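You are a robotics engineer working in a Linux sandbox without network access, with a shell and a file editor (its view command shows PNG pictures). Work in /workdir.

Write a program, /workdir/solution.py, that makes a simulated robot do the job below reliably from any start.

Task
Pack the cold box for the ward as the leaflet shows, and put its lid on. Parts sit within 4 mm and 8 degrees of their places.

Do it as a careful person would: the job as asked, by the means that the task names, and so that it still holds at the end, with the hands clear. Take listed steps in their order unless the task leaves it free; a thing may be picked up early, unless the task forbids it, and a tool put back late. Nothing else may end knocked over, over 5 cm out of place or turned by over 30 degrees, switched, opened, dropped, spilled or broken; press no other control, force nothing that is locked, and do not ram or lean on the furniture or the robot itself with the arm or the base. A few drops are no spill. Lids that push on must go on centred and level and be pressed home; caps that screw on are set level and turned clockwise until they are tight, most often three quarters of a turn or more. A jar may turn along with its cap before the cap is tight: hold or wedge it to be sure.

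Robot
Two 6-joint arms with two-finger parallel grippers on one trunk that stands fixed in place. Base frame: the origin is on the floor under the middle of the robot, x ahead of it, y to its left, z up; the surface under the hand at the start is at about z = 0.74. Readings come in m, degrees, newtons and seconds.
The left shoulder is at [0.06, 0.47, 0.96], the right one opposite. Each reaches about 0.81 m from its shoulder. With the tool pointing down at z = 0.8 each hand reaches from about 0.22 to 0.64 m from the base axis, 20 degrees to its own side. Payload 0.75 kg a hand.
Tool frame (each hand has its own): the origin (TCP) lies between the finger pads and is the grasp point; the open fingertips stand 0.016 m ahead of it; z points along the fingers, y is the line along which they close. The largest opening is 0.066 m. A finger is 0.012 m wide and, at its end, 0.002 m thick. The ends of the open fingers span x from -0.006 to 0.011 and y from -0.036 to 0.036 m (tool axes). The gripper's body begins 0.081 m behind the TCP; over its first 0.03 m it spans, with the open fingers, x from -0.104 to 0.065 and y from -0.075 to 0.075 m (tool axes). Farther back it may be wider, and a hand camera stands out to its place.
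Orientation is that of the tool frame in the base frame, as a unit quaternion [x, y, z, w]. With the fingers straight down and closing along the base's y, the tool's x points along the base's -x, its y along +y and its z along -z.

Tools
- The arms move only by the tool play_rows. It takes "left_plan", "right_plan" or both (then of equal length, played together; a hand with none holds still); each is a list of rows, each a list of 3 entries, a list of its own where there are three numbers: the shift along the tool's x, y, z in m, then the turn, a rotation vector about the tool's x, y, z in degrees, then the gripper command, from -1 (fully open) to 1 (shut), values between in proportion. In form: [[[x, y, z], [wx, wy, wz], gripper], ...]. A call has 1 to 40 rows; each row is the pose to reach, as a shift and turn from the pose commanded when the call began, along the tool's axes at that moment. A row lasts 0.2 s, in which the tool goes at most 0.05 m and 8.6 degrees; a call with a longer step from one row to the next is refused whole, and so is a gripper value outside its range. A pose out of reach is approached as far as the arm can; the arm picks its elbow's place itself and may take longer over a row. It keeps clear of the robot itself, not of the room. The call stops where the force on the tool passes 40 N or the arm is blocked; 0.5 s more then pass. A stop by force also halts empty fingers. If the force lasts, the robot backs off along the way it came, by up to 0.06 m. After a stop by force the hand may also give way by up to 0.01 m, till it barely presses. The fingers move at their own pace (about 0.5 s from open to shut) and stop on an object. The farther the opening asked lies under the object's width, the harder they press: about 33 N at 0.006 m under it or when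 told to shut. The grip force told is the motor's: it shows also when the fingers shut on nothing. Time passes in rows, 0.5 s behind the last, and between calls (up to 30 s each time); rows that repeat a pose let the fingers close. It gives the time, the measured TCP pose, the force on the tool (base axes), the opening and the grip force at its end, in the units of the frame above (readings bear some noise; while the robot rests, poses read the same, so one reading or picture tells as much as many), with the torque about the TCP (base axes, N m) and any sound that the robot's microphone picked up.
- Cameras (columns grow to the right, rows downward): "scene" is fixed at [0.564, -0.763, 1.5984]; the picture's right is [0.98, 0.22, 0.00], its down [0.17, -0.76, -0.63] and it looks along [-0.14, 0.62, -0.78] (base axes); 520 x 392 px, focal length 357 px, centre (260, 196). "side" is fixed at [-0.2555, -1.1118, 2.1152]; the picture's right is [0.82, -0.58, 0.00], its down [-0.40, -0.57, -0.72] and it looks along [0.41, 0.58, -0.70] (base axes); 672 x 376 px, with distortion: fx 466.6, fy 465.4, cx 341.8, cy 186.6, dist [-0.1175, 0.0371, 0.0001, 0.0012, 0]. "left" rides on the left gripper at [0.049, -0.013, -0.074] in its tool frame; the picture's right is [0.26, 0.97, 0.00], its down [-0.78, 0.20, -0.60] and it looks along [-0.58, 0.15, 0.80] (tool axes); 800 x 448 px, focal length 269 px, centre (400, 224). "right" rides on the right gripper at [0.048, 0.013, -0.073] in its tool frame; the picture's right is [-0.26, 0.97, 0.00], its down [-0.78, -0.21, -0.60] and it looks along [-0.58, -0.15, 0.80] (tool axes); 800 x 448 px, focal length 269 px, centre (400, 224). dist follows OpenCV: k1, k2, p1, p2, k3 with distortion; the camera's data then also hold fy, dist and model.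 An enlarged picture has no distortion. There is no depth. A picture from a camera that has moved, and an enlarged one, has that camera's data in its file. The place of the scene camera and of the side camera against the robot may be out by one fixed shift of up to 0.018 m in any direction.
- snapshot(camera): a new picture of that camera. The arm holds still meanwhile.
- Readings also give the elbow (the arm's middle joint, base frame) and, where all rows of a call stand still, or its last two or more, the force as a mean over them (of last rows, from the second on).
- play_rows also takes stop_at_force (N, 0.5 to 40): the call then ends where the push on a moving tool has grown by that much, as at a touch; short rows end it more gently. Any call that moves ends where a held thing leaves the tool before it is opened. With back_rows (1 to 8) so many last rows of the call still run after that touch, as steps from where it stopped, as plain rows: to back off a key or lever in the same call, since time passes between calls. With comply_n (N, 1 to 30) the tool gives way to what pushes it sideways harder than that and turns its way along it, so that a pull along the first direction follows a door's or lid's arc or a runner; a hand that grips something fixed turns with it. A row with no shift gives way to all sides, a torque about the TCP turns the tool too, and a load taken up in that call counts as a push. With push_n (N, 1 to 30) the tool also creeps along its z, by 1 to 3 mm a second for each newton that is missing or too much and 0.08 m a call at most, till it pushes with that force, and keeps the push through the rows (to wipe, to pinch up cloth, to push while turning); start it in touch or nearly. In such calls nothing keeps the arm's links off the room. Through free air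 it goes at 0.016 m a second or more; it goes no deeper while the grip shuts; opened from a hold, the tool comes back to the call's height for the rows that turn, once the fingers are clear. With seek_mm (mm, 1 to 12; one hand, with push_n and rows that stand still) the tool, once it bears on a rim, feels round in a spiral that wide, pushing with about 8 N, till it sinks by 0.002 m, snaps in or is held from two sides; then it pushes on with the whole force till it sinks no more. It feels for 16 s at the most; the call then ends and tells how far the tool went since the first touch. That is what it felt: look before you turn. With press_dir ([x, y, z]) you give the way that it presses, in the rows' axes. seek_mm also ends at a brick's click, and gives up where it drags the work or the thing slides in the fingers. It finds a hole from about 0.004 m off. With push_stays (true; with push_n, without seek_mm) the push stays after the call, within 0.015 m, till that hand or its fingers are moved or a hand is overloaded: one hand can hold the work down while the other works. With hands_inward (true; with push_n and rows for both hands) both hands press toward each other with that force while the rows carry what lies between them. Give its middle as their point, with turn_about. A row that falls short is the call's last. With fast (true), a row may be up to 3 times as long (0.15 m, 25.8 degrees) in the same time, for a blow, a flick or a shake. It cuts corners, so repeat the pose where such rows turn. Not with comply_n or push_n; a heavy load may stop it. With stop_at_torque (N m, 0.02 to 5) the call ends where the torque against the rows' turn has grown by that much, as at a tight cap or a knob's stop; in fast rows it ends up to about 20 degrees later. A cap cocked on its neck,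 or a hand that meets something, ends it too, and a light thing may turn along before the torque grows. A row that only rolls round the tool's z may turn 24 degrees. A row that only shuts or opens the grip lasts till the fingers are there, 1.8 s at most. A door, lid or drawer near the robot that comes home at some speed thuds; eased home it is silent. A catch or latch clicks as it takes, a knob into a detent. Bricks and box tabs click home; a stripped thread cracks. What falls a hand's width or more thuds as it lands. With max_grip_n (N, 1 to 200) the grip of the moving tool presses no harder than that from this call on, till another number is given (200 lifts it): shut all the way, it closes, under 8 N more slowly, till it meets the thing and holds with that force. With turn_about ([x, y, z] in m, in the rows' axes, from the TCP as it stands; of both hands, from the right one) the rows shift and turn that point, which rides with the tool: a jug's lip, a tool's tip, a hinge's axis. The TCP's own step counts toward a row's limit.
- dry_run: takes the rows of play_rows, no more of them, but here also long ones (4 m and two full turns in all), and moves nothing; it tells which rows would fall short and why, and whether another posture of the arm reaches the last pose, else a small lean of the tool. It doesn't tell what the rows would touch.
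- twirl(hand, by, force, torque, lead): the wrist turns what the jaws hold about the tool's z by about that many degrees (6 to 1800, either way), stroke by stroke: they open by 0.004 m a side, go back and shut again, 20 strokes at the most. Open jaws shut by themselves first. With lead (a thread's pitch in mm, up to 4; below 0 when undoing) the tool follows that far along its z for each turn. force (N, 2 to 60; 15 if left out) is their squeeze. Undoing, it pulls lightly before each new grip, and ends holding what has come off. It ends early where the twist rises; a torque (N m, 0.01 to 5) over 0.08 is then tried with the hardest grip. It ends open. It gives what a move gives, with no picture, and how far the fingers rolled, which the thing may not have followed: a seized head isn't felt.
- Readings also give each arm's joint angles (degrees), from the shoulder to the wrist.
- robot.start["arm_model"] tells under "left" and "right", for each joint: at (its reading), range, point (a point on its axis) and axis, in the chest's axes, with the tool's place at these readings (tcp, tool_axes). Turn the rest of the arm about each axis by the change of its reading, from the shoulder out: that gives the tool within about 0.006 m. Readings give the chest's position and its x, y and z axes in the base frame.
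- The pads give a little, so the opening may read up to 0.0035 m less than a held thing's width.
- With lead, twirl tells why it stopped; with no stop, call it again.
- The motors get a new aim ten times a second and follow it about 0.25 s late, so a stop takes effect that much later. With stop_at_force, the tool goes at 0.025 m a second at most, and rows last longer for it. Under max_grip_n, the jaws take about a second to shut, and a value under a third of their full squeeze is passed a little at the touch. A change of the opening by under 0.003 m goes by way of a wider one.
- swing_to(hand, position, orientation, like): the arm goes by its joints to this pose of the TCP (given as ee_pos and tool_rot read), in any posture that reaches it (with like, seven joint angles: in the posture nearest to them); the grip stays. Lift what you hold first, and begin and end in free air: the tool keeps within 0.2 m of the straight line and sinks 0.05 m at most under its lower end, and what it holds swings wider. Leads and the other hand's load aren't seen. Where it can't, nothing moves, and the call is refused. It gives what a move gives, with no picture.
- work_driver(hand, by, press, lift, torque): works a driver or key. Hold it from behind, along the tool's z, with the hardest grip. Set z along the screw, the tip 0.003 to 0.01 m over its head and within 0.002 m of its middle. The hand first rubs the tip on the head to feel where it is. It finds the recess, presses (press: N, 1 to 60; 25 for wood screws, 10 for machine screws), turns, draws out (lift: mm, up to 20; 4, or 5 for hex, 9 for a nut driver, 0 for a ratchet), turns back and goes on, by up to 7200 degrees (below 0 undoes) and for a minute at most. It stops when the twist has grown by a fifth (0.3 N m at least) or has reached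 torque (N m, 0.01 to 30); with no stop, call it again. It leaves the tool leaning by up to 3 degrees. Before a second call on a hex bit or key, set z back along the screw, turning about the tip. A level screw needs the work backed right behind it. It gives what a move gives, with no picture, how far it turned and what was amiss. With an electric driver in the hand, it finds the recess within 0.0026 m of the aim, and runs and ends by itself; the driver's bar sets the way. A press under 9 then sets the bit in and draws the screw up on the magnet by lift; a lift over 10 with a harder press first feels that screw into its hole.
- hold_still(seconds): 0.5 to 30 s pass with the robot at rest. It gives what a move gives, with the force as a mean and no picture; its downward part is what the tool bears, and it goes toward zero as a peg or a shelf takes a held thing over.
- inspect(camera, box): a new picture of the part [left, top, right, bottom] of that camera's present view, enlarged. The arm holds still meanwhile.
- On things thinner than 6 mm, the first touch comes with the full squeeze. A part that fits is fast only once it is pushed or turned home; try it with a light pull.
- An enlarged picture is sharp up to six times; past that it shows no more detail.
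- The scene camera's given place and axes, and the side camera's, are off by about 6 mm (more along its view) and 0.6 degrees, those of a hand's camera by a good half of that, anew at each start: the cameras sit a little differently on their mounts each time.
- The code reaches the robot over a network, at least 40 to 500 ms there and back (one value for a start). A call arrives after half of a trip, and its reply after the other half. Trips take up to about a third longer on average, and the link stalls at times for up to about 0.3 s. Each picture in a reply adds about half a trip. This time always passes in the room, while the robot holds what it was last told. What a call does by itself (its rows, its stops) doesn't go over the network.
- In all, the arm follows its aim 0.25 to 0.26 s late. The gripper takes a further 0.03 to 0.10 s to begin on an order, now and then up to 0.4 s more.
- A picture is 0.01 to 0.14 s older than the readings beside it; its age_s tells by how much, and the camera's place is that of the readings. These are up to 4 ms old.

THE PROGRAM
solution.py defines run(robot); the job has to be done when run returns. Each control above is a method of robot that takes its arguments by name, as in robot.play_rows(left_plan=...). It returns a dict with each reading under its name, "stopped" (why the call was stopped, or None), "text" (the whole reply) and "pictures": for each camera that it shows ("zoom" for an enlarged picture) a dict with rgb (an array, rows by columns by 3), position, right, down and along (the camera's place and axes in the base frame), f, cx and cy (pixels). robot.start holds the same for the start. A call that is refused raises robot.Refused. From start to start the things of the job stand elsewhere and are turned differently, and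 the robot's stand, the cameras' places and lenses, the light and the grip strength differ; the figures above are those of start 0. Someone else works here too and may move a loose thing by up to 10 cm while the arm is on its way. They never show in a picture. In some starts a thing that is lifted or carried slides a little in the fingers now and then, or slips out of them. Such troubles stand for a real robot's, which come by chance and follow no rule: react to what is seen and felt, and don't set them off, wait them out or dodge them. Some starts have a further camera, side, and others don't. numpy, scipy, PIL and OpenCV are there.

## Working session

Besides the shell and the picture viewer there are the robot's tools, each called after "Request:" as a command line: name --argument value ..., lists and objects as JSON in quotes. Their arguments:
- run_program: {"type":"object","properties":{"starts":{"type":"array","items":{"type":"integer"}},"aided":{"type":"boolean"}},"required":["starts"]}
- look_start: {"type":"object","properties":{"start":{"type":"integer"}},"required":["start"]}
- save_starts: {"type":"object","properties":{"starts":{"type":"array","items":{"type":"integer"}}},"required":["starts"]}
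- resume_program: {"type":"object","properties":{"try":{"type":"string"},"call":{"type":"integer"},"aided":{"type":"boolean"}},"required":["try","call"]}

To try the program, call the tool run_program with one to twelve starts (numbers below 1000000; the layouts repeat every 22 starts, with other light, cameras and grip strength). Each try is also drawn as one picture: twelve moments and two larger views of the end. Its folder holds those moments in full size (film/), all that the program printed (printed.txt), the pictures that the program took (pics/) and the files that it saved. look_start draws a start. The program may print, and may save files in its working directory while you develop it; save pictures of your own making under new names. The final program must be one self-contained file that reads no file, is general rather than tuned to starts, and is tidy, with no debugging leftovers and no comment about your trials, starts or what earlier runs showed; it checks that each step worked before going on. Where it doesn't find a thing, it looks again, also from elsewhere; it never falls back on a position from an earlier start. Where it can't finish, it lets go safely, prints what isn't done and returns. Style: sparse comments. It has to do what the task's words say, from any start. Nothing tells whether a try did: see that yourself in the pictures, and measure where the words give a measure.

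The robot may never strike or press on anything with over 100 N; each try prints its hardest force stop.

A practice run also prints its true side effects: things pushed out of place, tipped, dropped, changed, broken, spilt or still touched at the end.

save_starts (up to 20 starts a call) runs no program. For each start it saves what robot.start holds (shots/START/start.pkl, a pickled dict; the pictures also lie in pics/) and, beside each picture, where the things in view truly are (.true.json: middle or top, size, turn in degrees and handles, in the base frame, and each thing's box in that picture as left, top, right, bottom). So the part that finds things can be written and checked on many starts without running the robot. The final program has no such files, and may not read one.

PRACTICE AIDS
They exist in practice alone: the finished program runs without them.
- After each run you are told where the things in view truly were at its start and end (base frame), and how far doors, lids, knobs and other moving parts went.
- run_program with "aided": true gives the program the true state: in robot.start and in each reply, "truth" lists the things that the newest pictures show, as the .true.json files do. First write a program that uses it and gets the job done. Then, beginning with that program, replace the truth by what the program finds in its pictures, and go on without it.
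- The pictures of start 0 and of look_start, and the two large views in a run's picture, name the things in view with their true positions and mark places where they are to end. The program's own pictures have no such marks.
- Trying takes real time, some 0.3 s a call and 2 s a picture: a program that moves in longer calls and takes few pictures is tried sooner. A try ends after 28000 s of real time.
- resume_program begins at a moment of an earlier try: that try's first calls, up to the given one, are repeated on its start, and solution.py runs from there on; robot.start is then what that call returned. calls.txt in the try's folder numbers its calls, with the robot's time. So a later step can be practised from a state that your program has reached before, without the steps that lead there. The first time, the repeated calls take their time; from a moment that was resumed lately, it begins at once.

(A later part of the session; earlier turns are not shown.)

```bash
cd /workdir; mkdir -p tools view; cat > tools/tab.py <<'E'
import json,glob,pickle
for s in range(40):
    th={}
    for f in sorted(glob.glob(f'shots/{s}/pics/*.true.json')):
        for t in json.load(open(f))['things']:
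            th[(t['name'],tuple(t['centre']))]=t
    st=pickle.load(open(f'shots/{s}/start.pkl','rb'))
    print('START',s,list(st['pictures']),st['left_ee_pos'],st['right_ee_pos'],st['chest position'])
    if s<23:
      for k,t in sorted(th.items()):
        print('   ',t['name'],t['centre'],t['size'],t['yaw'],t['tilt'],t['foot_top_z'],{a:b for a,b in t.items() if a not in('name','centre','size','yaw','tilt','foot_top_z','box')} or '')
E
python3 tools/tab.py
```

```text
START 0 ['scene', 'right', 'left', 'side'] [0.3325, 0.1212, 1.0463] [0.3253, -0.136, 1.0265] [-0.0001, -0.0001, 0.9601]
    cold box [0.468, -0.058, 0.79] [0.212, 0.152, 0.1] -177.0 0 [0.74, 0.84] 
    cold box lid [0.53, -0.269, 0.769] [0.212, 0.152, 0.046] 0.0 0 [0.746, 0.792] 
    cold dose board [0.525, 0.185, 0.749] [0.19, 0.22, 0.018] -90.0 0 [0.74, 0.758] 
    cool pack [0.505, -0.532, 0.777] [0.02, 0.114, 0.074] 80.0 0 [0.74, 0.814] 
    cool pack [0.505, -0.375, 0.783] [0.02, 0.114, 0.074] -90.0 0 [0.746, 0.82] 
    cool pack board [0.525, -0.325, 0.743] [0.27, 0.23, 0.006] -90.0 0 [0.74, 0.746] 
    insulin vial [0.43, 0.161, 0.775] [0.03, 0.03, 0.058] 93.0 0 [0.746, 0.804] 
    insulin vial [0.555, 0.117, 0.775] [0.03, 0.03, 0.058] 173.0 0 [0.746, 0.804] 
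    insulin vial [0.624, 0.361, 0.769] [0.03, 0.03, 0.058] -68.0 0 [0.74, 0.798] 
    temperature logger [0.545, 0.071, 0.77] [0.03, 0.012, 0.06] 64.0 0 [0.74, 0.8] 
    vial insert [0.568, 0.215, 0.782] [0.125, 0.117, 0.072] -90.0 0 [0.746, 0.818] 
START 1 ['scene', 'right', 'left', 'side'] [0.3276, 0.1315, 0.9837] [0.3601, -0.2114, 1.0583] [-0.0, 0.0001, 0.9599]
    cold box [0.485, -0.087, 0.79] [0.212, 0.152, 0.1] -173.0 0 [0.74, 0.84] 
    cold box lid [0.53, -0.269, 0.769] [0.212, 0.152, 0.046] 0.0 0 [0.746, 0.792] 
    cold dose board [0.525, 0.185, 0.749] [0.19, 0.22, 0.018] -90.0 0 [0.74, 0.758] 
    cool pack [0.343, -0.282, 0.777] [0.02, 0.114, 0.074] 165.0 0 [0.74, 0.814] 
    cool pack [0.536, -0.551, 0.777] [0.02, 0.114, 0.074] -49.0 0 [0.74, 0.814] 
    cool pack board [0.525, -0.325, 0.743] [0.27, 0.23, 0.006] -90.0 0 [0.74, 0.746] 
    insulin vial [0.364, 0.256, 0.769] [0.03, 0.03, 0.058] 137.0 0 [0.74, 0.798] 
    insulin vial [0.549, 0.069, 0.769] [0.03, 0.03, 0.058] -83.0 0 [0.74, 0.798] 
    insulin vial [0.614, 0.416, 0.769] [0.03, 0.03, 0.058] 5.0 0 [0.74, 0.798] 
    temperature logger [0.468, 0.061, 0.77] [0.03, 0.012, 0.06] -69.0 0 [0.74, 0.8] 
    vial insert [0.568, 0.215, 0.782] [0.125, 0.117, 0.072] -90.0 0 [0.746, 0.818] 
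START 2 ['scene', 'right', 'left', 'side'] [0.3382, 0.1034, 1.0357] [0.3283, -0.1277, 0.983] [0.0001, -0.0001, 0.96]
    cold box [0.529, 0.055, 0.79] [0.212, 0.152, 0.1] -89.0 0 [0.74, 0.84] 
    cold box lid [0.53, -0.169, 0.769] [0.212, 0.152, 0.046] 0.0 0 [0.746, 0.792] 
    cold dose board [0.525, 0.285, 0.749] [0.19, 0.22, 0.018] -90.0 0 [0.74, 0.758] 
    cool pack [0.489, -0.429, 0.777] [0.02, 0.114, 0.074] 126.0 0 [0.74, 0.814] 
    cool pack [0.588, -0.351, 0.783] [0.02, 0.114, 0.074] -7.0 0 [0.746, 0.82] 
    cool pack board [0.525, -0.225, 0.743] [0.27, 0.23, 0.006] -90.0 0 [0.74, 0.746] 
    insulin vial [0.335, 0.384, 0.769] [0.03, 0.03, 0.058] 129.0 0 [0.74, 0.798] 
    insulin vial [0.376, -0.02, 0.769] [0.03, 0.03, 0.058] -83.0 0 [0.74, 0.798] 
    insulin vial [0.609, 0.202, 0.775] [0.03, 0.03, 0.058] -49.0 0 [0.746, 0.804] 
    temperature logger [0.405, 0.04, 0.77] [0.03, 0.012, 0.06] 38.0 0 [0.74, 0.8] 
    vial insert [0.592, 0.326, 0.782] [0.125, 0.117, 0.072] -9.0 0 [0.746, 0.818] 
START 3 ['scene', 'right', 'left', 'side'] [0.3328, 0.2539, 1.1098] [0.3368, -0.1031, 1.0305] [0.0001, 0.0, 0.9597]
    cold box [0.575, 0.1, 0.79] [0.212, 0.152, 0.1] -90.0 0 [0.74, 0.84] 
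    cold box lid [0.58, -0.119, 0.769] [0.212, 0.152, 0.046] 0.0 0 [0.746, 0.792] 
    cold dose board [0.575, 0.335, 0.749] [0.19, 0.22, 0.018] -90.0 0 [0.74, 0.758] 
    cool pack [0.405, -0.079, 0.777] [0.02, 0.114, 0.074] 144.0 0 [0.74, 0.814] 
    cool pack [0.521, -0.28, 0.783] [0.02, 0.114, 0.074] -113.0 0 [0.746, 0.82] 
    cool pack board [0.575, -0.175, 0.743] [0.27, 0.23, 0.006] -90.0 0 [0.74, 0.746] 
    insulin vial [0.415, 0.403, 0.755] [0.03, 0.03, 0.058] 83.0 90 [0.734, 0.776] 
    insulin vial [0.421, 0.303, 0.769] [0.03, 0.03, 0.058] 133.0 0 [0.74, 0.798] 
    insulin vial [0.541, 0.252, 0.775] [0.03, 0.03, 0.058] -155.0 0 [0.746, 0.804] 
    temperature logger [0.447, 0.109, 0.77] [0.03, 0.012, 0.06] 132.0 0 [0.74, 0.8] 
    vial insert [0.647, 0.494, 0.776] [0.125, 0.117, 0.072] 174.0 0 [0.74, 0.812] 
START 4 ['scene', 'right', 'left', 'side'] [0.3779, 0.1787, 0.9836] [0.3349, -0.1105, 0.9833] [0.0, 0.0001, 0.9601]
    cold box [0.587, 0.051, 0.79] [0.212, 0.152, 0.1] -176.0 0 [0.74, 0.84] 
    cold box lid [0.464, -0.158, 0.769] [0.212, 0.152, 0.046] 171.0 0 [0.746, 0.792] 
    cold dose board [0.589, 0.308, 0.749] [0.19, 0.22, 0.018] -91.0 0 [0.74, 0.758] 
    cool pack [0.602, -0.429, 0.777] [0.02, 0.114, 0.074] 75.0 0 [0.74, 0.814] 
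    cool pack [0.631, -0.235, 0.783] [0.02, 0.114, 0.074] 166.0 0 [0.746, 0.82] 
    cool pack board [0.559, -0.233, 0.743] [0.27, 0.23, 0.006] -90.0 0 [0.74, 0.746] 
    insulin vial [0.394, 0.268, 0.769] [0.03, 0.03, 0.058] 139.0 0 [0.74, 0.798] 
    insulin vial [0.423, 0.433, 0.769] [0.03, 0.03, 0.058] -125.0 0 [0.74, 0.798] 
    insulin vial [0.459, 0.184, 0.769] [0.03, 0.03, 0.058] -62.0 0 [0.74, 0.798] 
    temperature logger [0.445, -0.014, 0.77] [0.03, 0.012, 0.06] -16.0 0 [0.74, 0.8] 
    vial insert [0.652, 0.267, 0.782] [0.125, 0.117, 0.072] 85.0 0 [0.746, 0.818] 
START 5 ['scene', 'right', 'left', 'side'] [0.2666, 0.1132, 1.0711] [0.3289, -0.1259, 0.9826] [-0.0001, 0.0, 0.96]
    cold box [0.575, 0.1, 0.79] [0.212, 0.152, 0.1] -95.0 0 [0.74, 0.84] 
    cold box lid [0.58, -0.119, 0.769] [0.212, 0.152, 0.046] 0.0 0 [0.746, 0.792] 
    cool pack [0.54, -0.379, 0.777] [0.02, 0.114, 0.074] -49.0 0 [0.74, 0.814] 
    cool pack [0.634, -0.301, 0.783] [0.02, 0.114, 0.074] 3.0 0 [0.746, 0.82] 
    cool pack board [0.575, -0.175, 0.743] [0.27, 0.23, 0.006] -90.0 0 [0.74, 0.746] 
    insulin vial [0.422, 0.382, 0.755] [0.03, 0.03, 0.058] 88.0 90 [0.734, 0.776] 
    insulin vial [0.432, 0.115, 0.769] [0.03, 0.03, 0.058] 126.0 0 [0.74, 0.798] 
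    insulin vial [0.432, 0.49, 0.769] [0.03, 0.03, 0.058] -143.0 0 [0.74, 0.798] 
    temperature logger [0.446, 0.028, 0.77] [0.03, 0.012, 0.06] 154.0 0 [0.74, 0.8] 
    vial insert [0.642, 0.45, 0.781] [0.125, 0.117, 0.072] 32.0 4 [0.74, 0.822] 
START 6 ['scene', 'right', 'left', 'side'] [0.3741, 0.2818, 1.0727] [0.2755, -0.0863, 1.0607] [0.0001, 0.0003, 0.9599]
    cold box [0.521, 0.14, 0.79] [0.212, 0.152, 0.1] -178.0 0 [0.74, 0.84] 
    cold box lid [0.58, -0.119, 0.769] [0.212, 0.152, 0.046] 0.0 0 [0.746, 0.792] 
    cold dose board [0.598, 0.335, 0.749] [0.19, 0.22, 0.018] -88.0 0 [0.74, 0.758] 
    cool pack [0.408, -0.052, 0.777] [0.02, 0.114, 0.074] 150.0 0 [0.74, 0.814] 
    cool pack [0.608, -0.257, 0.783] [0.02, 0.114, 0.074] -115.0 0 [0.746, 0.82] 
    cool pack board [0.575, -0.175, 0.743] [0.27, 0.23, 0.006] -90.0 0 [0.74, 0.746] 
    insulin vial [0.369, 0.297, 0.769] [0.03, 0.03, 0.058] 68.0 0 [0.74, 0.798] 
    insulin vial [0.447, 0.318, 0.755] [0.03, 0.03, 0.058] 93.0 90 [0.737, 0.772] 
    insulin vial [0.676, 0.184, 0.769] [0.03, 0.03, 0.058] 71.0 0 [0.74, 0.798] 
    temperature logger [0.628, 0.294, 0.776] [0.03, 0.012, 0.06] 10.0 0 [0.746, 0.806] 
    vial insert [0.651, 0.406, 0.782] [0.125, 0.117, 0.072] 66.0 0 [0.746, 0.818] 
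START 7 ['scene', 'right', 'left', 'side'] [0.2756, 0.0889, 1.0676] [0.3136, -0.1637, 1.093] [0.0, 0.0001, 0.9602]
    cold box [0.537, -0.058, 0.79] [0.212, 0.152, 0.1] 173.0 0 [0.74, 0.84] 
    cold box lid [0.519, -0.27, 0.769] [0.212, 0.152, 0.046] -177.0 0 [0.746, 0.792] 
    cold dose board [0.517, 0.195, 0.749] [0.19, 0.22, 0.018] -95.0 0 [0.74, 0.758] 
    cool pack [0.505, -0.375, 0.783] [0.02, 0.114, 0.074] -90.0 0 [0.746, 0.82] 
    cool pack [0.595, -0.563, 0.777] [0.02, 0.114, 0.074] 47.0 0 [0.74, 0.814] 
    cool pack board [0.525, -0.325, 0.743] [0.27, 0.23, 0.006] -90.0 0 [0.74, 0.746] 
    insulin vial [0.367, 0.299, 0.755] [0.03, 0.03, 0.058] 77.0 90 [0.737, 0.772] 
    insulin vial [0.371, -0.021, 0.769] [0.03, 0.03, 0.058] -92.0 0 [0.74, 0.798] 
    insulin vial [0.473, 0.359, 0.769] [0.03, 0.03, 0.058] -148.0 0 [0.74, 0.798] 
    temperature logger [0.308, 0.215, 0.77] [0.03, 0.012, 0.06] -51.0 0 [0.74, 0.8] 
    vial insert [0.601, 0.289, 0.782] [0.125, 0.117, 0.072] 92.0 5 [0.74, 0.823] 
START 8 ['scene', 'right', 'left', 'side'] [0.3587, 0.214, 1.0235] [0.3427, -0.0807, 0.9831] [-0.0, 0.0001, 0.9601]
    cold box [0.487, 0.003, 0.79] [0.212, 0.152, 0.1] 87.0 0 [0.74, 0.84] 
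    cold box lid [0.53, -0.219, 0.769] [0.212, 0.152, 0.046] 0.0 0 [0.746, 0.792] 
    cold dose board [0.525, 0.235, 0.749] [0.19, 0.22, 0.018] -90.0 0 [0.74, 0.758] 
    cool pack [0.369, -0.14, 0.777] [0.02, 0.114, 0.074] -176.0 0 [0.74, 0.814] 
    cool pack [0.384, -0.458, 0.777] [0.02, 0.114, 0.074] -21.0 0 [0.74, 0.814] 
    cool pack board [0.525, -0.275, 0.743] [0.27, 0.23, 0.006] -90.0 0 [0.74, 0.746] 
    insulin vial [0.476, 0.387, 0.769] [0.03, 0.03, 0.058] -140.0 0 [0.74, 0.798] 
    insulin vial [0.604, 0.114, 0.769] [0.03, 0.03, 0.058] 18.0 0 [0.74, 0.798] 
    insulin vial [0.64, 0.406, 0.769] [0.03, 0.03, 0.058] -139.0 0 [0.74, 0.798] 
    temperature logger [0.425, 0.385, 0.77] [0.03, 0.012, 0.06] 14.0 0 [0.74, 0.8] 
    vial insert [0.568, 0.265, 0.782] [0.125, 0.117, 0.072] -90.0 0 [0.746, 0.818] 
START 9 ['scene', 'right', 'left', 'side'] [0.3185, 0.1546, 1.0435] [0.3662, -0.2004, 1.0231] [0.0, -0.0, 0.96]
    cold box [0.556, 0.021, 0.79] [0.212, 0.152, 0.1] -179.0 0 [0.74, 0.84] 
    cold box lid [0.651, -0.264, 0.769] [0.212, 0.152, 0.046] -85.0 0 [0.746, 0.792] 
    cold dose board [0.63, 0.229, 0.749] [0.19, 0.22, 0.018] -88.0 0 [0.74, 0.758] 
    cool pack [0.446, -0.181, 0.777] [0.02, 0.114, 0.074] -136.0 0 [0.74, 0.814] 
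    cool pack [0.636, -0.525, 0.777] [0.02, 0.114, 0.074] -174.0 0 [0.74, 0.814] 
    cool pack board [0.618, -0.284, 0.743] [0.27, 0.23, 0.006] -89.0 0 [0.74, 0.746] 
    insulin vial [0.483, 0.17, 0.769] [0.03, 0.03, 0.058] -60.0 0 [0.74, 0.798] 
    insulin vial [0.552, 0.391, 0.769] [0.03, 0.03, 0.058] 14.0 0 [0.74, 0.798] 
    insulin vial [0.563, 0.167, 0.775] [0.03, 0.03, 0.058] -70.0 0 [0.746, 0.804] 
    temperature logger [0.422, 0.205, 0.77] [0.03, 0.012, 0.06] -13.0 0 [0.74, 0.8] 
    vial insert [0.673, 0.35, 0.781] [0.125, 0.117, 0.072] -45.0 3 [0.74, 0.822] 
START 10 ['scene', 'right', 'left', 'side'] [0.3251, 0.1389, 1.0489] [0.3335, -0.114, 0.9835] [-0.0001, 0.0001, 0.96]
    cold box [0.451, 0.064, 0.79] [0.212, 0.152, 0.1] -2.0 0 [0.74, 0.84] 
    cold box lid [0.563, -0.178, 0.769] [0.212, 0.152, 0.046] -87.0 0 [0.746, 0.792] 
    cold dose board [0.525, 0.285, 0.749] [0.19, 0.22, 0.018] -90.0 0 [0.74, 0.758] 
    cool pack [0.54, -0.477, 0.777] [0.02, 0.114, 0.074] 164.0 0 [0.74, 0.814] 
    cool pack [0.603, -0.325, 0.783] [0.02, 0.114, 0.074] -103.0 0 [0.746, 0.82] 
    cool pack board [0.525, -0.221, 0.743] [0.27, 0.23, 0.006] -90.0 0 [0.74, 0.746] 
    insulin vial [0.463, 0.447, 0.769] [0.03, 0.03, 0.058] -141.0 0 [0.74, 0.798] 
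    insulin vial [0.605, 0.147, 0.769] [0.03, 0.03, 0.058] 46.0 0 [0.74, 0.798] 
    insulin vial [0.639, 0.492, 0.769] [0.03, 0.03, 0.058] 92.0 0 [0.74, 0.798] 
    temperature logger [0.621, 0.008, 0.77] [0.03, 0.012, 0.06] 70.0 0 [0.74, 0.8] 
    vial insert [0.568, 0.315, 0.782] [0.125, 0.117, 0.072] -90.0 0 [0.746, 0.818] 
START 11 ['scene', 'right', 'left', 'side'] [0.3362, 0.109, 0.983] [0.3337, -0.1142, 1.0069] [-0.0001, -0.0001, 0.96]
    cold box [0.41, 0.018, 0.79] [0.212, 0.152, 0.1] -3.0 0 [0.74, 0.84] 
    cold box lid [0.58, -0.219, 0.769] [0.212, 0.152, 0.046] 0.0 0 [0.746, 0.792] 
    cold dose board [0.575, 0.235, 0.749] [0.19, 0.22, 0.018] -90.0 0 [0.74, 0.758] 
    cool pack [0.502, -0.433, 0.777] [0.02, 0.114, 0.074] 102.0 0 [0.74, 0.814] 
    cool pack [0.576, -0.34, 0.783] [0.02, 0.114, 0.074] -84.0 0 [0.746, 0.82] 
    cool pack board [0.575, -0.275, 0.743] [0.27, 0.23, 0.006] -90.0 0 [0.74, 0.746] 
    insulin vial [0.545, 0.4, 0.769] [0.03, 0.03, 0.058] 153.0 0 [0.74, 0.798] 
    insulin vial [0.595, 0.191, 0.775] [0.03, 0.03, 0.058] -52.0 0 [0.746, 0.804] 
    insulin vial [0.648, -0.089, 0.769] [0.03, 0.03, 0.058] -39.0 0 [0.74, 0.798] 
    temperature logger [0.377, 0.253, 0.77] [0.03, 0.012, 0.06] -119.0 0 [0.74, 0.8] 
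    vial insert [0.65, 0.034, 0.776] [0.125, 0.117, 0.072] -2.0 0 [0.74, 0.812] 
START 12 ['scene', 'right', 'left', 'side'] [0.4072, 0.3361, 1.073] [0.2872, -0.0095, 1.046] [0.0001, 0.0001, 0.9599]
    cold box [0.547, 0.161, 0.79] [0.212, 0.152, 0.1] -95.0 0 [0.74, 0.84] 
    cold box lid [0.464, -0.065, 0.769] [0.212, 0.152, 0.046] 179.0 0 [0.746, 0.792] 
    cold dose board [0.525, 0.385, 0.749] [0.19, 0.22, 0.018] -90.0 0 [0.74, 0.758] 
    cool pack [0.547, -0.208, 0.783] [0.02, 0.114, 0.074] 97.0 0 [0.746, 0.82] 
    cool pack [0.573, -0.352, 0.777] [0.02, 0.114, 0.074] -51.0 0 [0.74, 0.814] 
    cool pack board [0.507, -0.14, 0.743] [0.27, 0.23, 0.006] -90.0 0 [0.74, 0.746] 
    insulin vial [0.366, 0.41, 0.769] [0.03, 0.03, 0.058] 113.0 0 [0.74, 0.798] 
    insulin vial [0.371, 0.214, 0.769] [0.03, 0.03, 0.058] 130.0 0 [0.74, 0.798] 
    insulin vial [0.396, 0.527, 0.769] [0.03, 0.03, 0.058] -60.0 0 [0.74, 0.798] 
    temperature logger [0.332, 0.265, 0.77] [0.03, 0.012, 0.06] -168.0 0 [0.74, 0.8] 
    vial insert [0.559, 0.47, 0.782] [0.125, 0.117, 0.072] 75.0 0 [0.746, 0.818] 
START 13 ['scene', 'right', 'left', 'side'] [0.3633, 0.2077, 1.0239] [0.3201, -0.1502, 1.0577] [0.0001, 0.0001, 0.9599]
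    cold box [0.525, 0.05, 0.79] [0.212, 0.152, 0.1] -90.0 0 [0.74, 0.84] 
    cold box lid [0.53, -0.169, 0.769] [0.212, 0.152, 0.046] 0.0 0 [0.746, 0.792] 
    cold dose board [0.528, 0.287, 0.749] [0.19, 0.22, 0.018] -98.0 0 [0.74, 0.758] 
    cool pack [0.461, -0.313, 0.783] [0.02, 0.114, 0.074] 123.0 0 [0.746, 0.82] 
    cool pack [0.56, -0.397, 0.777] [0.02, 0.114, 0.074] 79.0 0 [0.74, 0.814] 
    cool pack board [0.525, -0.225, 0.743] [0.27, 0.23, 0.006] -90.0 0 [0.74, 0.746] 
    insulin vial [0.348, 0.304, 0.769] [0.03, 0.03, 0.058] -174.0 0 [0.74, 0.798] 
    insulin vial [0.373, 0.102, 0.769] [0.03, 0.03, 0.058] 173.0 0 [0.74, 0.798] 
    insulin vial [0.625, 0.197, 0.775] [0.03, 0.03, 0.058] -165.0 0 [0.746, 0.804] 
    temperature logger [0.38, 0.043, 0.77] [0.03, 0.012, 0.06] -15.0 0 [0.74, 0.8] 
    vial insert [0.593, 0.36, 0.782] [0.125, 0.117, 0.072] 36.0 0 [0.746, 0.818] 
START 14 ['scene', 'right', 'left', 'side'] [0.4023, 0.2625, 1.0249] [0.3355, -0.1071, 0.9821] [0.0, 0.0, 0.9599]
    cold box [0.527, 0.092, 0.79] [0.212, 0.152, 0.1] -91.0 0 [0.74, 0.84] 
    cold box lid [0.53, -0.119, 0.769] [0.212, 0.152, 0.046] 0.0 0 [0.746, 0.792] 
    cold dose board [0.539, 0.353, 0.749] [0.19, 0.22, 0.018] -99.0 0 [0.74, 0.758] 
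    cool pack [0.445, -0.359, 0.78] [0.02, 0.114, 0.074] 177.0 3 [0.74, 0.82] 
    cool pack [0.596, -0.247, 0.783] [0.02, 0.114, 0.074] -67.0 0 [0.746, 0.82] 
    cool pack board [0.525, -0.175, 0.743] [0.27, 0.23, 0.006] -90.0 0 [0.74, 0.746] 
    insulin vial [0.339, 0.362, 0.769] [0.03, 0.03, 0.058] -51.0 0 [0.74, 0.798] 
    insulin vial [0.372, 0.298, 0.769] [0.03, 0.03, 0.058] 138.0 0 [0.74, 0.798] 
    insulin vial [0.381, 0.199, 0.769] [0.03, 0.03, 0.058] 51.0 0 [0.74, 0.798] 
    temperature logger [0.638, 0.184, 0.77] [0.03, 0.012, 0.06] 77.0 0 [0.74, 0.8] 
    vial insert [0.583, 0.484, 0.78] [0.125, 0.117, 0.072] -82.0 3 [0.74, 0.82] 
START 15 ['scene', 'right', 'left', 'side'] [0.3646, 0.2043, 1.0347] [0.3255, -0.1374, 1.008] [-0.0002, -0.0002, 0.96]
    cold box [0.555, 0.016, 0.79] [0.212, 0.152, 0.1] -2.0 0 [0.74, 0.84] 
    cold box lid [0.53, -0.169, 0.769] [0.212, 0.152, 0.046] 0.0 0 [0.746, 0.792] 
    cold dose board [0.525, 0.285, 0.749] [0.19, 0.22, 0.018] -90.0 0 [0.74, 0.758] 
    cool pack [0.505, -0.275, 0.783] [0.02, 0.114, 0.074] -90.0 0 [0.746, 0.82] 
    cool pack [0.549, -0.43, 0.777] [0.02, 0.114, 0.074] -57.0 0 [0.74, 0.814] 
    cool pack board [0.525, -0.225, 0.743] [0.27, 0.23, 0.006] -90.0 0 [0.74, 0.746] 
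    insulin vial [0.397, 0.022, 0.769] [0.03, 0.03, 0.058] -131.0 0 [0.74, 0.798] 
    insulin vial [0.42, 0.33, 0.775] [0.03, 0.03, 0.058] -155.0 0 [0.746, 0.804] 
    insulin vial [0.487, 0.412, 0.769] [0.03, 0.03, 0.058] 65.0 0 [0.74, 0.798] 
    temperature logger [0.306, 0.342, 0.77] [0.03, 0.012, 0.06] 162.0 0 [0.74, 0.8] 
    vial insert [0.592, 0.397, 0.781] [0.125, 0.117, 0.072] -92.0 5 [0.74, 0.822] 
START 16 ['scene', 'right', 'left', 'side'] [0.3338, 0.1165, 0.9833] [0.3183, -0.1531, 1.0169] [0.0, -0.0001, 0.96]
    cold box [0.545, 0.021, 0.79] [0.212, 0.152, 0.1] 1.0 0 [0.74, 0.84] 
    cold box lid [0.58, -0.219, 0.769] [0.212, 0.152, 0.046] 0.0 0 [0.746, 0.792] 
    cold dose board [0.576, 0.23, 0.749] [0.19, 0.22, 0.018] -92.0 0 [0.74, 0.758] 
    cool pack [0.416, -0.4, 0.75] [0.02, 0.114, 0.074] -174.0 90 [0.74, 0.76] 
    cool pack [0.555, -0.325, 0.783] [0.02, 0.114, 0.074] -90.0 0 [0.746, 0.82] 
    cool pack board [0.575, -0.275, 0.743] [0.27, 0.23, 0.006] -90.0 0 [0.74, 0.746] 
    insulin vial [0.376, 0.224, 0.769] [0.03, 0.03, 0.058] 30.0 0 [0.74, 0.798] 
    insulin vial [0.45, -0.096, 0.769] [0.03, 0.03, 0.058] -131.0 0 [0.74, 0.798] 
    insulin vial [0.727, 0.152, 0.755] [0.03, 0.03, 0.058] 93.0 90 [0.737, 0.772] 
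    temperature logger [0.408, 0.338, 0.77] [0.03, 0.012, 0.06] 15.0 0 [0.74, 0.8] 
    vial insert [0.639, 0.347, 0.781] [0.125, 0.117, 0.072] -108.0 4 [0.74, 0.821] 
START 17 ['scene', 'right', 'left', 'side'] [0.37, 0.1946, 0.9844] [0.2759, -0.0863, 1.0577] [0.0, 0.0001, 0.9601]
    cold box [0.525, 0.024, 0.79] [0.212, 0.152, 0.1] -168.0 0 [0.74, 0.84] 
    cold box lid [0.53, -0.169, 0.769] [0.212, 0.152, 0.046] 0.0 0 [0.746, 0.792] 
    cold dose board [0.535, 0.305, 0.749] [0.19, 0.22, 0.018] -78.0 0 [0.74, 0.758] 
    cool pack [0.505, -0.275, 0.783] [0.02, 0.114, 0.074] -90.0 0 [0.746, 0.82] 
    cool pack [0.552, -0.407, 0.78] [0.02, 0.114, 0.074] 28.0 3 [0.74, 0.82] 
    cool pack board [0.525, -0.225, 0.743] [0.27, 0.23, 0.006] -90.0 0 [0.74, 0.746] 
    insulin vial [0.315, 0.217, 0.769] [0.03, 0.03, 0.058] 19.0 0 [0.74, 0.798] 
    insulin vial [0.546, 0.321, 0.775] [0.03, 0.03, 0.058] -54.0 0 [0.746, 0.804] 
    insulin vial [0.593, 0.222, 0.775] [0.03, 0.03, 0.058] -59.0 0 [0.746, 0.804] 
    temperature logger [0.409, 0.209, 0.746] [0.03, 0.012, 0.06] 108.0 90 [0.74, 0.752] 
    vial insert [0.506, 0.423, 0.781] [0.125, 0.117, 0.072] -127.0 3 [0.74, 0.821] 
START 18 ['scene', 'right', 'left', 'side'] [0.3304, 0.1246, 0.9826] [0.3754, -0.1809, 1.0093] [-0.0001, 0.0001, 0.9599]
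    cold box [0.525, 0.05, 0.79] [0.212, 0.152, 0.1] -90.0 0 [0.74, 0.84] 
    cold box lid [0.53, -0.169, 0.769] [0.212, 0.152, 0.046] 0.0 0 [0.746, 0.792] 
    cold dose board [0.525, 0.285, 0.749] [0.19, 0.22, 0.018] -90.0 0 [0.74, 0.758] 
    cool pack [0.474, -0.293, 0.783] [0.02, 0.114, 0.074] 86.0 0 [0.746, 0.82] 
    cool pack [0.59, -0.506, 0.777] [0.02, 0.114, 0.074] 54.0 0 [0.74, 0.814] 
    cool pack board [0.525, -0.225, 0.743] [0.27, 0.23, 0.006] -90.0 0 [0.74, 0.746] 
    insulin vial [0.364, 0.287, 0.769] [0.03, 0.03, 0.058] 9.0 0 [0.74, 0.798] 
    insulin vial [0.387, 0.385, 0.769] [0.03, 0.03, 0.058] 121.0 0 [0.74, 0.798] 
    insulin vial [0.587, 0.196, 0.775] [0.03, 0.03, 0.058] -28.0 0 [0.746, 0.804] 
    temperature logger [0.386, -0.068, 0.77] [0.03, 0.012, 0.06] -103.0 0 [0.74, 0.8] 
    vial insert [0.605, 0.385, 0.782] [0.125, 0.117, 0.072] -4.0 5 [0.74, 0.823] 
START 19 ['scene', 'right', 'left', 'side'] [0.3142, 0.1635, 1.0608] [0.3698, -0.1937, 1.0137] [0.0001, 0.0001, 0.96]
    cold box [0.575, 0.0, 0.79] [0.212, 0.152, 0.1] -90.0 0 [0.74, 0.84] 
    cold box lid [0.58, -0.219, 0.769] [0.212, 0.152, 0.046] 0.0 0 [0.746, 0.792] 
    cold dose board [0.576, 0.238, 0.749] [0.19, 0.22, 0.018] -84.0 0 [0.74, 0.758] 
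    cool pack [0.388, -0.099, 0.777] [0.02, 0.114, 0.074] 175.0 0 [0.74, 0.814] 
    cool pack [0.589, -0.477, 0.777] [0.02, 0.114, 0.074] -33.0 0 [0.74, 0.814] 
    cool pack board [0.575, -0.275, 0.743] [0.27, 0.23, 0.006] -90.0 0 [0.74, 0.746] 
    insulin vial [0.368, 0.233, 0.769] [0.03, 0.03, 0.058] -57.0 0 [0.74, 0.798] 
    insulin vial [0.434, 0.074, 0.769] [0.03, 0.03, 0.058] -54.0 0 [0.74, 0.798] 
    insulin vial [0.656, 0.154, 0.775] [0.03, 0.03, 0.058] -74.0 0 [0.746, 0.804] 
    temperature logger [0.422, 0.264, 0.77] [0.03, 0.012, 0.06] 165.0 0 [0.74, 0.8] 
    vial insert [0.646, 0.314, 0.782] [0.125, 0.117, 0.072] -96.0 0 [0.746, 0.818] 
START 20 ['scene', 'right', 'left', 'side'] [0.3959, 0.3411, 1.0098] [0.3494, -0.0314, 0.9822] [0.0, 0.0002, 0.9598]
    cold box [0.383, 0.155, 0.79] [0.212, 0.152, 0.1] -165.0 0 [0.74, 0.84] 
    cold box lid [0.53, -0.069, 0.769] [0.212, 0.152, 0.046] 0.0 0 [0.746, 0.792] 
    cold dose board [0.525, 0.385, 0.749] [0.19, 0.22, 0.018] -90.0 0 [0.74, 0.758] 
    cool pack [0.555, -0.224, 0.783] [0.02, 0.114, 0.074] 103.0 0 [0.746, 0.82] 
    cool pack [0.571, -0.344, 0.777] [0.02, 0.114, 0.074] -86.0 0 [0.74, 0.814] 
    cool pack board [0.525, -0.125, 0.743] [0.27, 0.23, 0.006] -90.0 0 [0.74, 0.746] 
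    insulin vial [0.379, 0.501, 0.769] [0.03, 0.03, 0.058] 155.0 0 [0.74, 0.798] 
    insulin vial [0.571, 0.26, 0.769] [0.03, 0.03, 0.058] -137.0 0 [0.74, 0.798] 
    insulin vial [0.654, 0.165, 0.769] [0.03, 0.03, 0.058] -153.0 0 [0.74, 0.798] 
    temperature logger [0.611, 0.048, 0.77] [0.03, 0.012, 0.06] -15.0 0 [0.74, 0.8] 
    vial insert [0.583, 0.504, 0.781] [0.125, 0.117, 0.072] -26.0 3 [0.74, 0.821] 
START 21 ['scene', 'right', 'left', 'side'] [0.3455, 0.2363, 1.0624] [0.3298, -0.1236, 0.9835] [-0.0, 0.0002, 0.9601]
    cold box [0.435, 0.118, 0.79] [0.212, 0.152, 0.1] 173.0 0 [0.74, 0.84] 
    cold box lid [0.546, -0.082, 0.769] [0.212, 0.152, 0.046] -175.0 0 [0.746, 0.792] 
    cold dose board [0.541, 0.334, 0.749] [0.19, 0.22, 0.018] -92.0 0 [0.74, 0.758] 
    cool pack [0.57, -0.437, 0.777] [0.02, 0.114, 0.074] -131.0 0 [0.74, 0.814] 
    cool pack [0.6, -0.258, 0.783] [0.02, 0.114, 0.074] -173.0 0 [0.746, 0.82] 
    cool pack board [0.517, -0.165, 0.743] [0.27, 0.23, 0.006] -91.0 0 [0.74, 0.746] 
    insulin vial [0.365, 0.448, 0.769] [0.03, 0.03, 0.058] -173.0 0 [0.74, 0.798] 
    insulin vial [0.586, 0.038, 0.769] [0.03, 0.03, 0.058] 61.0 0 [0.74, 0.798] 
    insulin vial [0.604, 0.132, 0.769] [0.03, 0.03, 0.058] -153.0 0 [0.74, 0.798] 
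    temperature logger [0.615, 0.187, 0.77] [0.03, 0.012, 0.06] -75.0 0 [0.74, 0.8] 
    vial insert [0.558, 0.481, 0.779] [0.125, 0.117, 0.072] 10.0 3 [0.74, 0.819] 
START 22 ['scene', 'right', 'left', 'side'] [0.3363, 0.1103, 1.0394] [0.378, -0.1751, 0.984] [0.0001, -0.0001, 0.9599]
    cold box [0.468, -0.058, 0.79] [0.212, 0.152, 0.1] -177.0 0 [0.74, 0.84] 
    cold box leaflet [0.776, -0.018, 0.873] [0.42, 0.193, 0.265] -89.0 0 [0.74, 1.005] 
    cold box lid [0.53, -0.269, 0.769] [0.212, 0.152, 0.046] 0.0 0 [0.746, 0.792] 
    cold dose board [0.525, 0.185, 0.749] [0.19, 0.22, 0.018] -90.0 0 [0.74, 0.758] 
    cool pack [0.505, -0.532, 0.777] [0.02, 0.114, 0.074] 80.0 0 [0.74, 0.814] 
    cool pack [0.505, -0.375, 0.783] [0.02, 0.114, 0.074] -90.0 0 [0.746, 0.82] 
    cool pack board [0.525, -0.325, 0.743] [0.27, 0.23, 0.006] -90.0 0 [0.74, 0.746] 
    insulin vial [0.43, 0.161, 0.775] [0.03, 0.03, 0.058] 93.0 0 [0.746, 0.804] 
    insulin vial [0.555, 0.117, 0.775] [0.03, 0.03, 0.058] 173.0 0 [0.746, 0.804] 
    insulin vial [0.624, 0.361, 0.769] [0.03, 0.03, 0.058] -68.0 0 [0.74, 0.798] 
    temperature logger [0.545, 0.071, 0.77] [0.03, 0.012, 0.06] 64.0 0 [0.74, 0.8] 
    vial insert [0.568, 0.215, 0.782] [0.125, 0.117, 0.072] -90.0 0 [0.746, 0.818] 
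START 23 ['scene', 'right', 'left', 'side'] [0.2739, 0.0932, 1.0514] [0.317, -0.1554, 1.0323] [0.0, 0.0002, 0.96]
START 24 ['scene', 'right', 'left', 'side'] [0.3402, 0.0956, 1.026] [0.3781, -0.1746, 0.9832] [0.0, 0.0002, 0.96]
START 25 ['scene', 'right', 'left', 'side'] [0.3518, 0.2255, 1.0272] [0.3448, -0.0687, 0.9813] [0.0002, 0.0, 0.96]
START 26 ['scene', 'right', 'left', 'side'] [0.3157, 0.1607, 1.0435] [0.336, -0.1072, 1.0341] [0.0002, 0.0001, 0.9601]
START 27 ['scene', 'right', 'left', 'side'] [0.3937, 0.2539, 1.0556] [0.3259, -0.135, 1.0401] [-0.0001, -0.0, 0.9601]
START 28 ['scene', 'right', 'left', 'side'] [0.4379, 0.3054, 1.0323] [0.3406, -0.0907, 1.0334] [-0.0001, -0.0002, 0.96]
START 29 ['scene', 'right', 'left', 'side'] [0.3344, 0.1141, 0.9832] [0.3146, -0.1615, 1.0944] [-0.0001, -0.0001, 0.96]
START 30 ['scene', 'right', 'left', 'side'] [0.3055, 0.1793, 1.1115] [0.3356, -0.1073, 0.9838] [0.0, -0.0, 0.96]
START 31 ['scene', 'right', 'left', 'side'] [0.3392, 0.7024, 1.0525] [0.3259, -0.1347, 0.9839] [-0.0001, 0.0001, 0.96]
START 32 ['scene', 'right', 'left', 'side'] [0.3197, 0.1506, 1.0577] [0.3234, -0.142, 1.0616] [0.0, -0.0001, 0.9599]
START 33 ['scene', 'right', 'left', 'side'] [0.3142, 0.1638, 1.0658] [0.3098, -0.1703, 1.0816] [-0.0, -0.0001, 0.9601]
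START 34 ['scene', 'right', 'left', 'side'] [0.3521, 0.3197, 1.1123] [0.2849, -0.0403, 1.0536] [-0.0001, 0.0001, 0.96]
START 35 ['scene', 'right', 'left', 'side'] [0.3854, 0.1613, 0.9818] [0.3232, -0.143, 1.0386] [-0.0, -0.0001, 0.96]
START 36 ['scene', 'right', 'left', 'side'] [0.3691, 0.1963, 1.0103] [0.2714, -0.0985, 1.0654] [-0.0, 0.0002, 0.9599]
START 37 ['scene', 'right', 'left', 'side'] [0.3782, 0.1763, 0.9837] [0.2795, -0.0708, 1.0462] [0.0001, -0.0, 0.96]
START 38 ['scene', 'right', 'left', 'side'] [0.2769, 0.0854, 1.0716] [0.2592, -0.1291, 1.0912] [0.0001, 0.0001, 0.9601]
START 39 ['scene', 'right', 'left', 'side'] [0.2739, 0.0959, 1.0626] [0.3329, -0.117, 0.9837] [-0.0001, 0.0, 0.9599]
```

```bash
cd /workdir; cat > tools/sheet.py <<'E'
import sys,cv2,numpy as np
def sheet(files,out,cols,scale=1.0):
    ims=[cv2.imread(f) for f in files]
    ims=[cv2.resize(i,None,fx=scale,fy=scale,interpolation=cv2.INTER_AREA if scale<1 else cv2.INTER_CUBIC) for i in ims]
    h=max(i.shape[0] for i in ims);w=max(i.shape[1] for i in ims)
    rows=(len(ims)+cols-1)//cols
    S=np.zeros((rows*h,cols*w,3),np.uint8)
    for k,i in enumerate(ims):
        cv2.putText(i,files[k][-34:],(3,12),0,0.4,(0,255,255),1)
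        S[k//cols*h:k//cols*h+i.shape[0],k%cols*w:k%cols*w+i.shape[1]]=i
    cv2.imwrite(out,S)
if __name__=='__main__':
    sheet(sys.argv[4:],sys.argv[1],int(sys.argv[2]),float(sys.argv[3]))
E
python3 tools/sheet.py view/a.png 4 1 $(for i in $(seq 0 11); do echo shots/$i/pics/000_scene.png; done);python3 tools/sheet.py view/b.png 4 1 $(for i in $(seq 12 23); do echo shots/$i/pics/000_scene.png; done)
```

```text
(no output)
```

View /workdir/view/a.png

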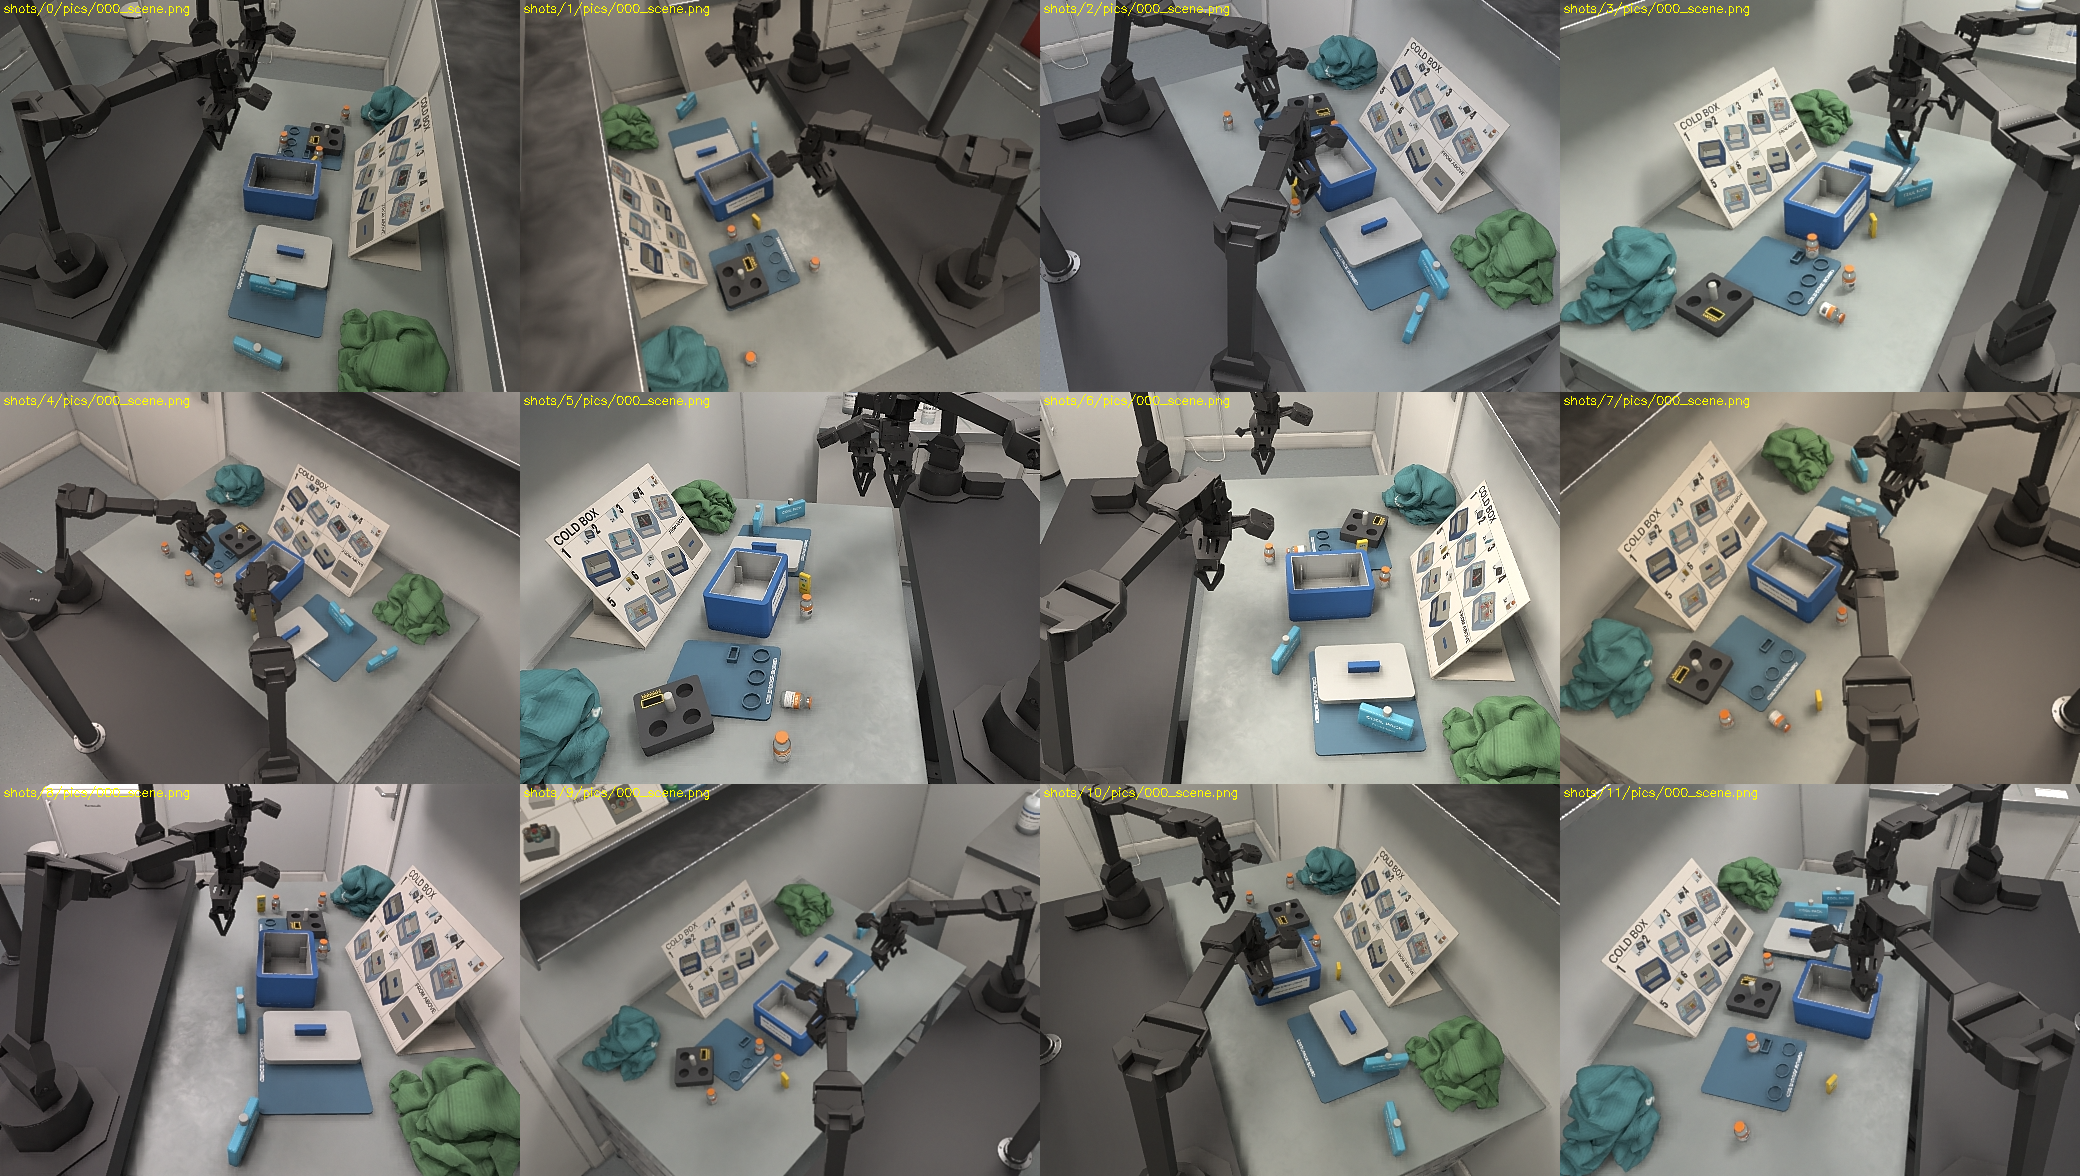

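```bash
cd /workdir; cat > solution.py <<'E'
import numpy as np, cv2, pickle
def run(robot):
    def z(cam,box,name):
        r=robot.inspect(camera=cam,box=box)
        p=r['pictures']['zoom']
        print(name,p['rgb'].shape,{k:v for k,v in p.items() if k!='rgb'}, r['t'])
        cv2.imwrite(name+'.png',p['rgb'][...,::-1])
        return r
    r=z('scene',[15,65,200,260],'leaf')
    print(r['text'])
    z('scene',[20,110,120,210],'leaf1')
    z('scene',[70,90,170,190],'leaf2')
    z('scene',[90,140,190,240],'leaf3')
    z('scene',[170,140,290,260],'box')
    z('scene',[100,270,210,370],'ins')
    z('scene',[240,280,310,380],'vial')
    z('scene',[220,100,300,160],'pack')
    r=robot.snapshot(camera='left'); print(r['text'])
    r=robot.play_rows(left_plan=[[[0,0,-0.01],[0,0,0],-1]]); print(r['text'], r.keys(), r['pictures'].keys())
    r=robot.dry_run(left_plan=[[[-0.4,0,0.2],[0,0,0],-1],[[-0.8,0,0.2],[0,0,0],-1]]); print(r['text'], r.keys())
    print([a for a in dir(robot)])
E
```

```text
(no output)
```

Request:
run_program --starts '[5]'

```text
start 5: the program crashed; ended at 0 s after 1 calls; force stops 0; side effects: none; picture: runs/003_start5/film.png
truly, at the start (base frame, m): cold box middle [0.575, 0.1, 0.79], turned -95.0 degrees; vial insert middle [0.642, 0.45, 0.781], turned 32.0 degrees; insulin vial middle [0.422, 0.382, 0.755], turned 88.0 degrees; insulin vial middle [0.432, 0.49, 0.769], turned -143.0 degrees; insulin vial middle [0.432, 0.115, 0.769], turned 126.0 degrees; temperature logger middle [0.446, 0.028, 0.77], turned 154.0 degrees; cool pack middle [0.634, -0.301, 0.783], turned 3.0 degrees; cool pack middle [0.54, -0.379, 0.777], turned -49.0 degrees; cold box lid middle [0.58, -0.119, 0.769], turned 0.0 degrees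; cool pack board middle [0.575, -0.175, 0.743], turned -90.0 degrees
truly, at the end (base frame, m): cold box middle [0.575, 0.1, 0.79], turned -95.0 degrees; vial insert middle [0.642, 0.45, 0.781], turned 32.0 degrees; insulin vial middle [0.422, 0.382, 0.755], turned 88.0 degrees; insulin vial middle [0.432, 0.49, 0.769], turned -143.0 degrees; insulin vial middle [0.432, 0.115, 0.769], turned 126.0 degrees; temperature logger middle [0.446, 0.028, 0.77], turned 154.0 degrees; cool pack middle [0.634, -0.301, 0.783], turned 3.0 degrees; cool pack middle [0.54, -0.379, 0.777], turned -49.0 degrees; cold box lid middle [0.58, -0.119, 0.769], turned 0.0 degrees; cool pack board middle [0.575, -0.175, 0.743], turned -90.0 degrees
Traceback (most recent call last):
  File "solution.py", line 9, in run
    r=z('scene',[15,65,200,260],'leaf')
  File "solution.py", line 6, in z
    print(name,p['rgb'].shape,{k:v for k,v in p.items() if k!='rgb'}, r['t'])
                                                                      ~^^^^^
KeyError: 't'
```

```bash
cd /workdir; sed -i "s/, r\['t'\])/)/" solution.py
```

```text
(no output)
```

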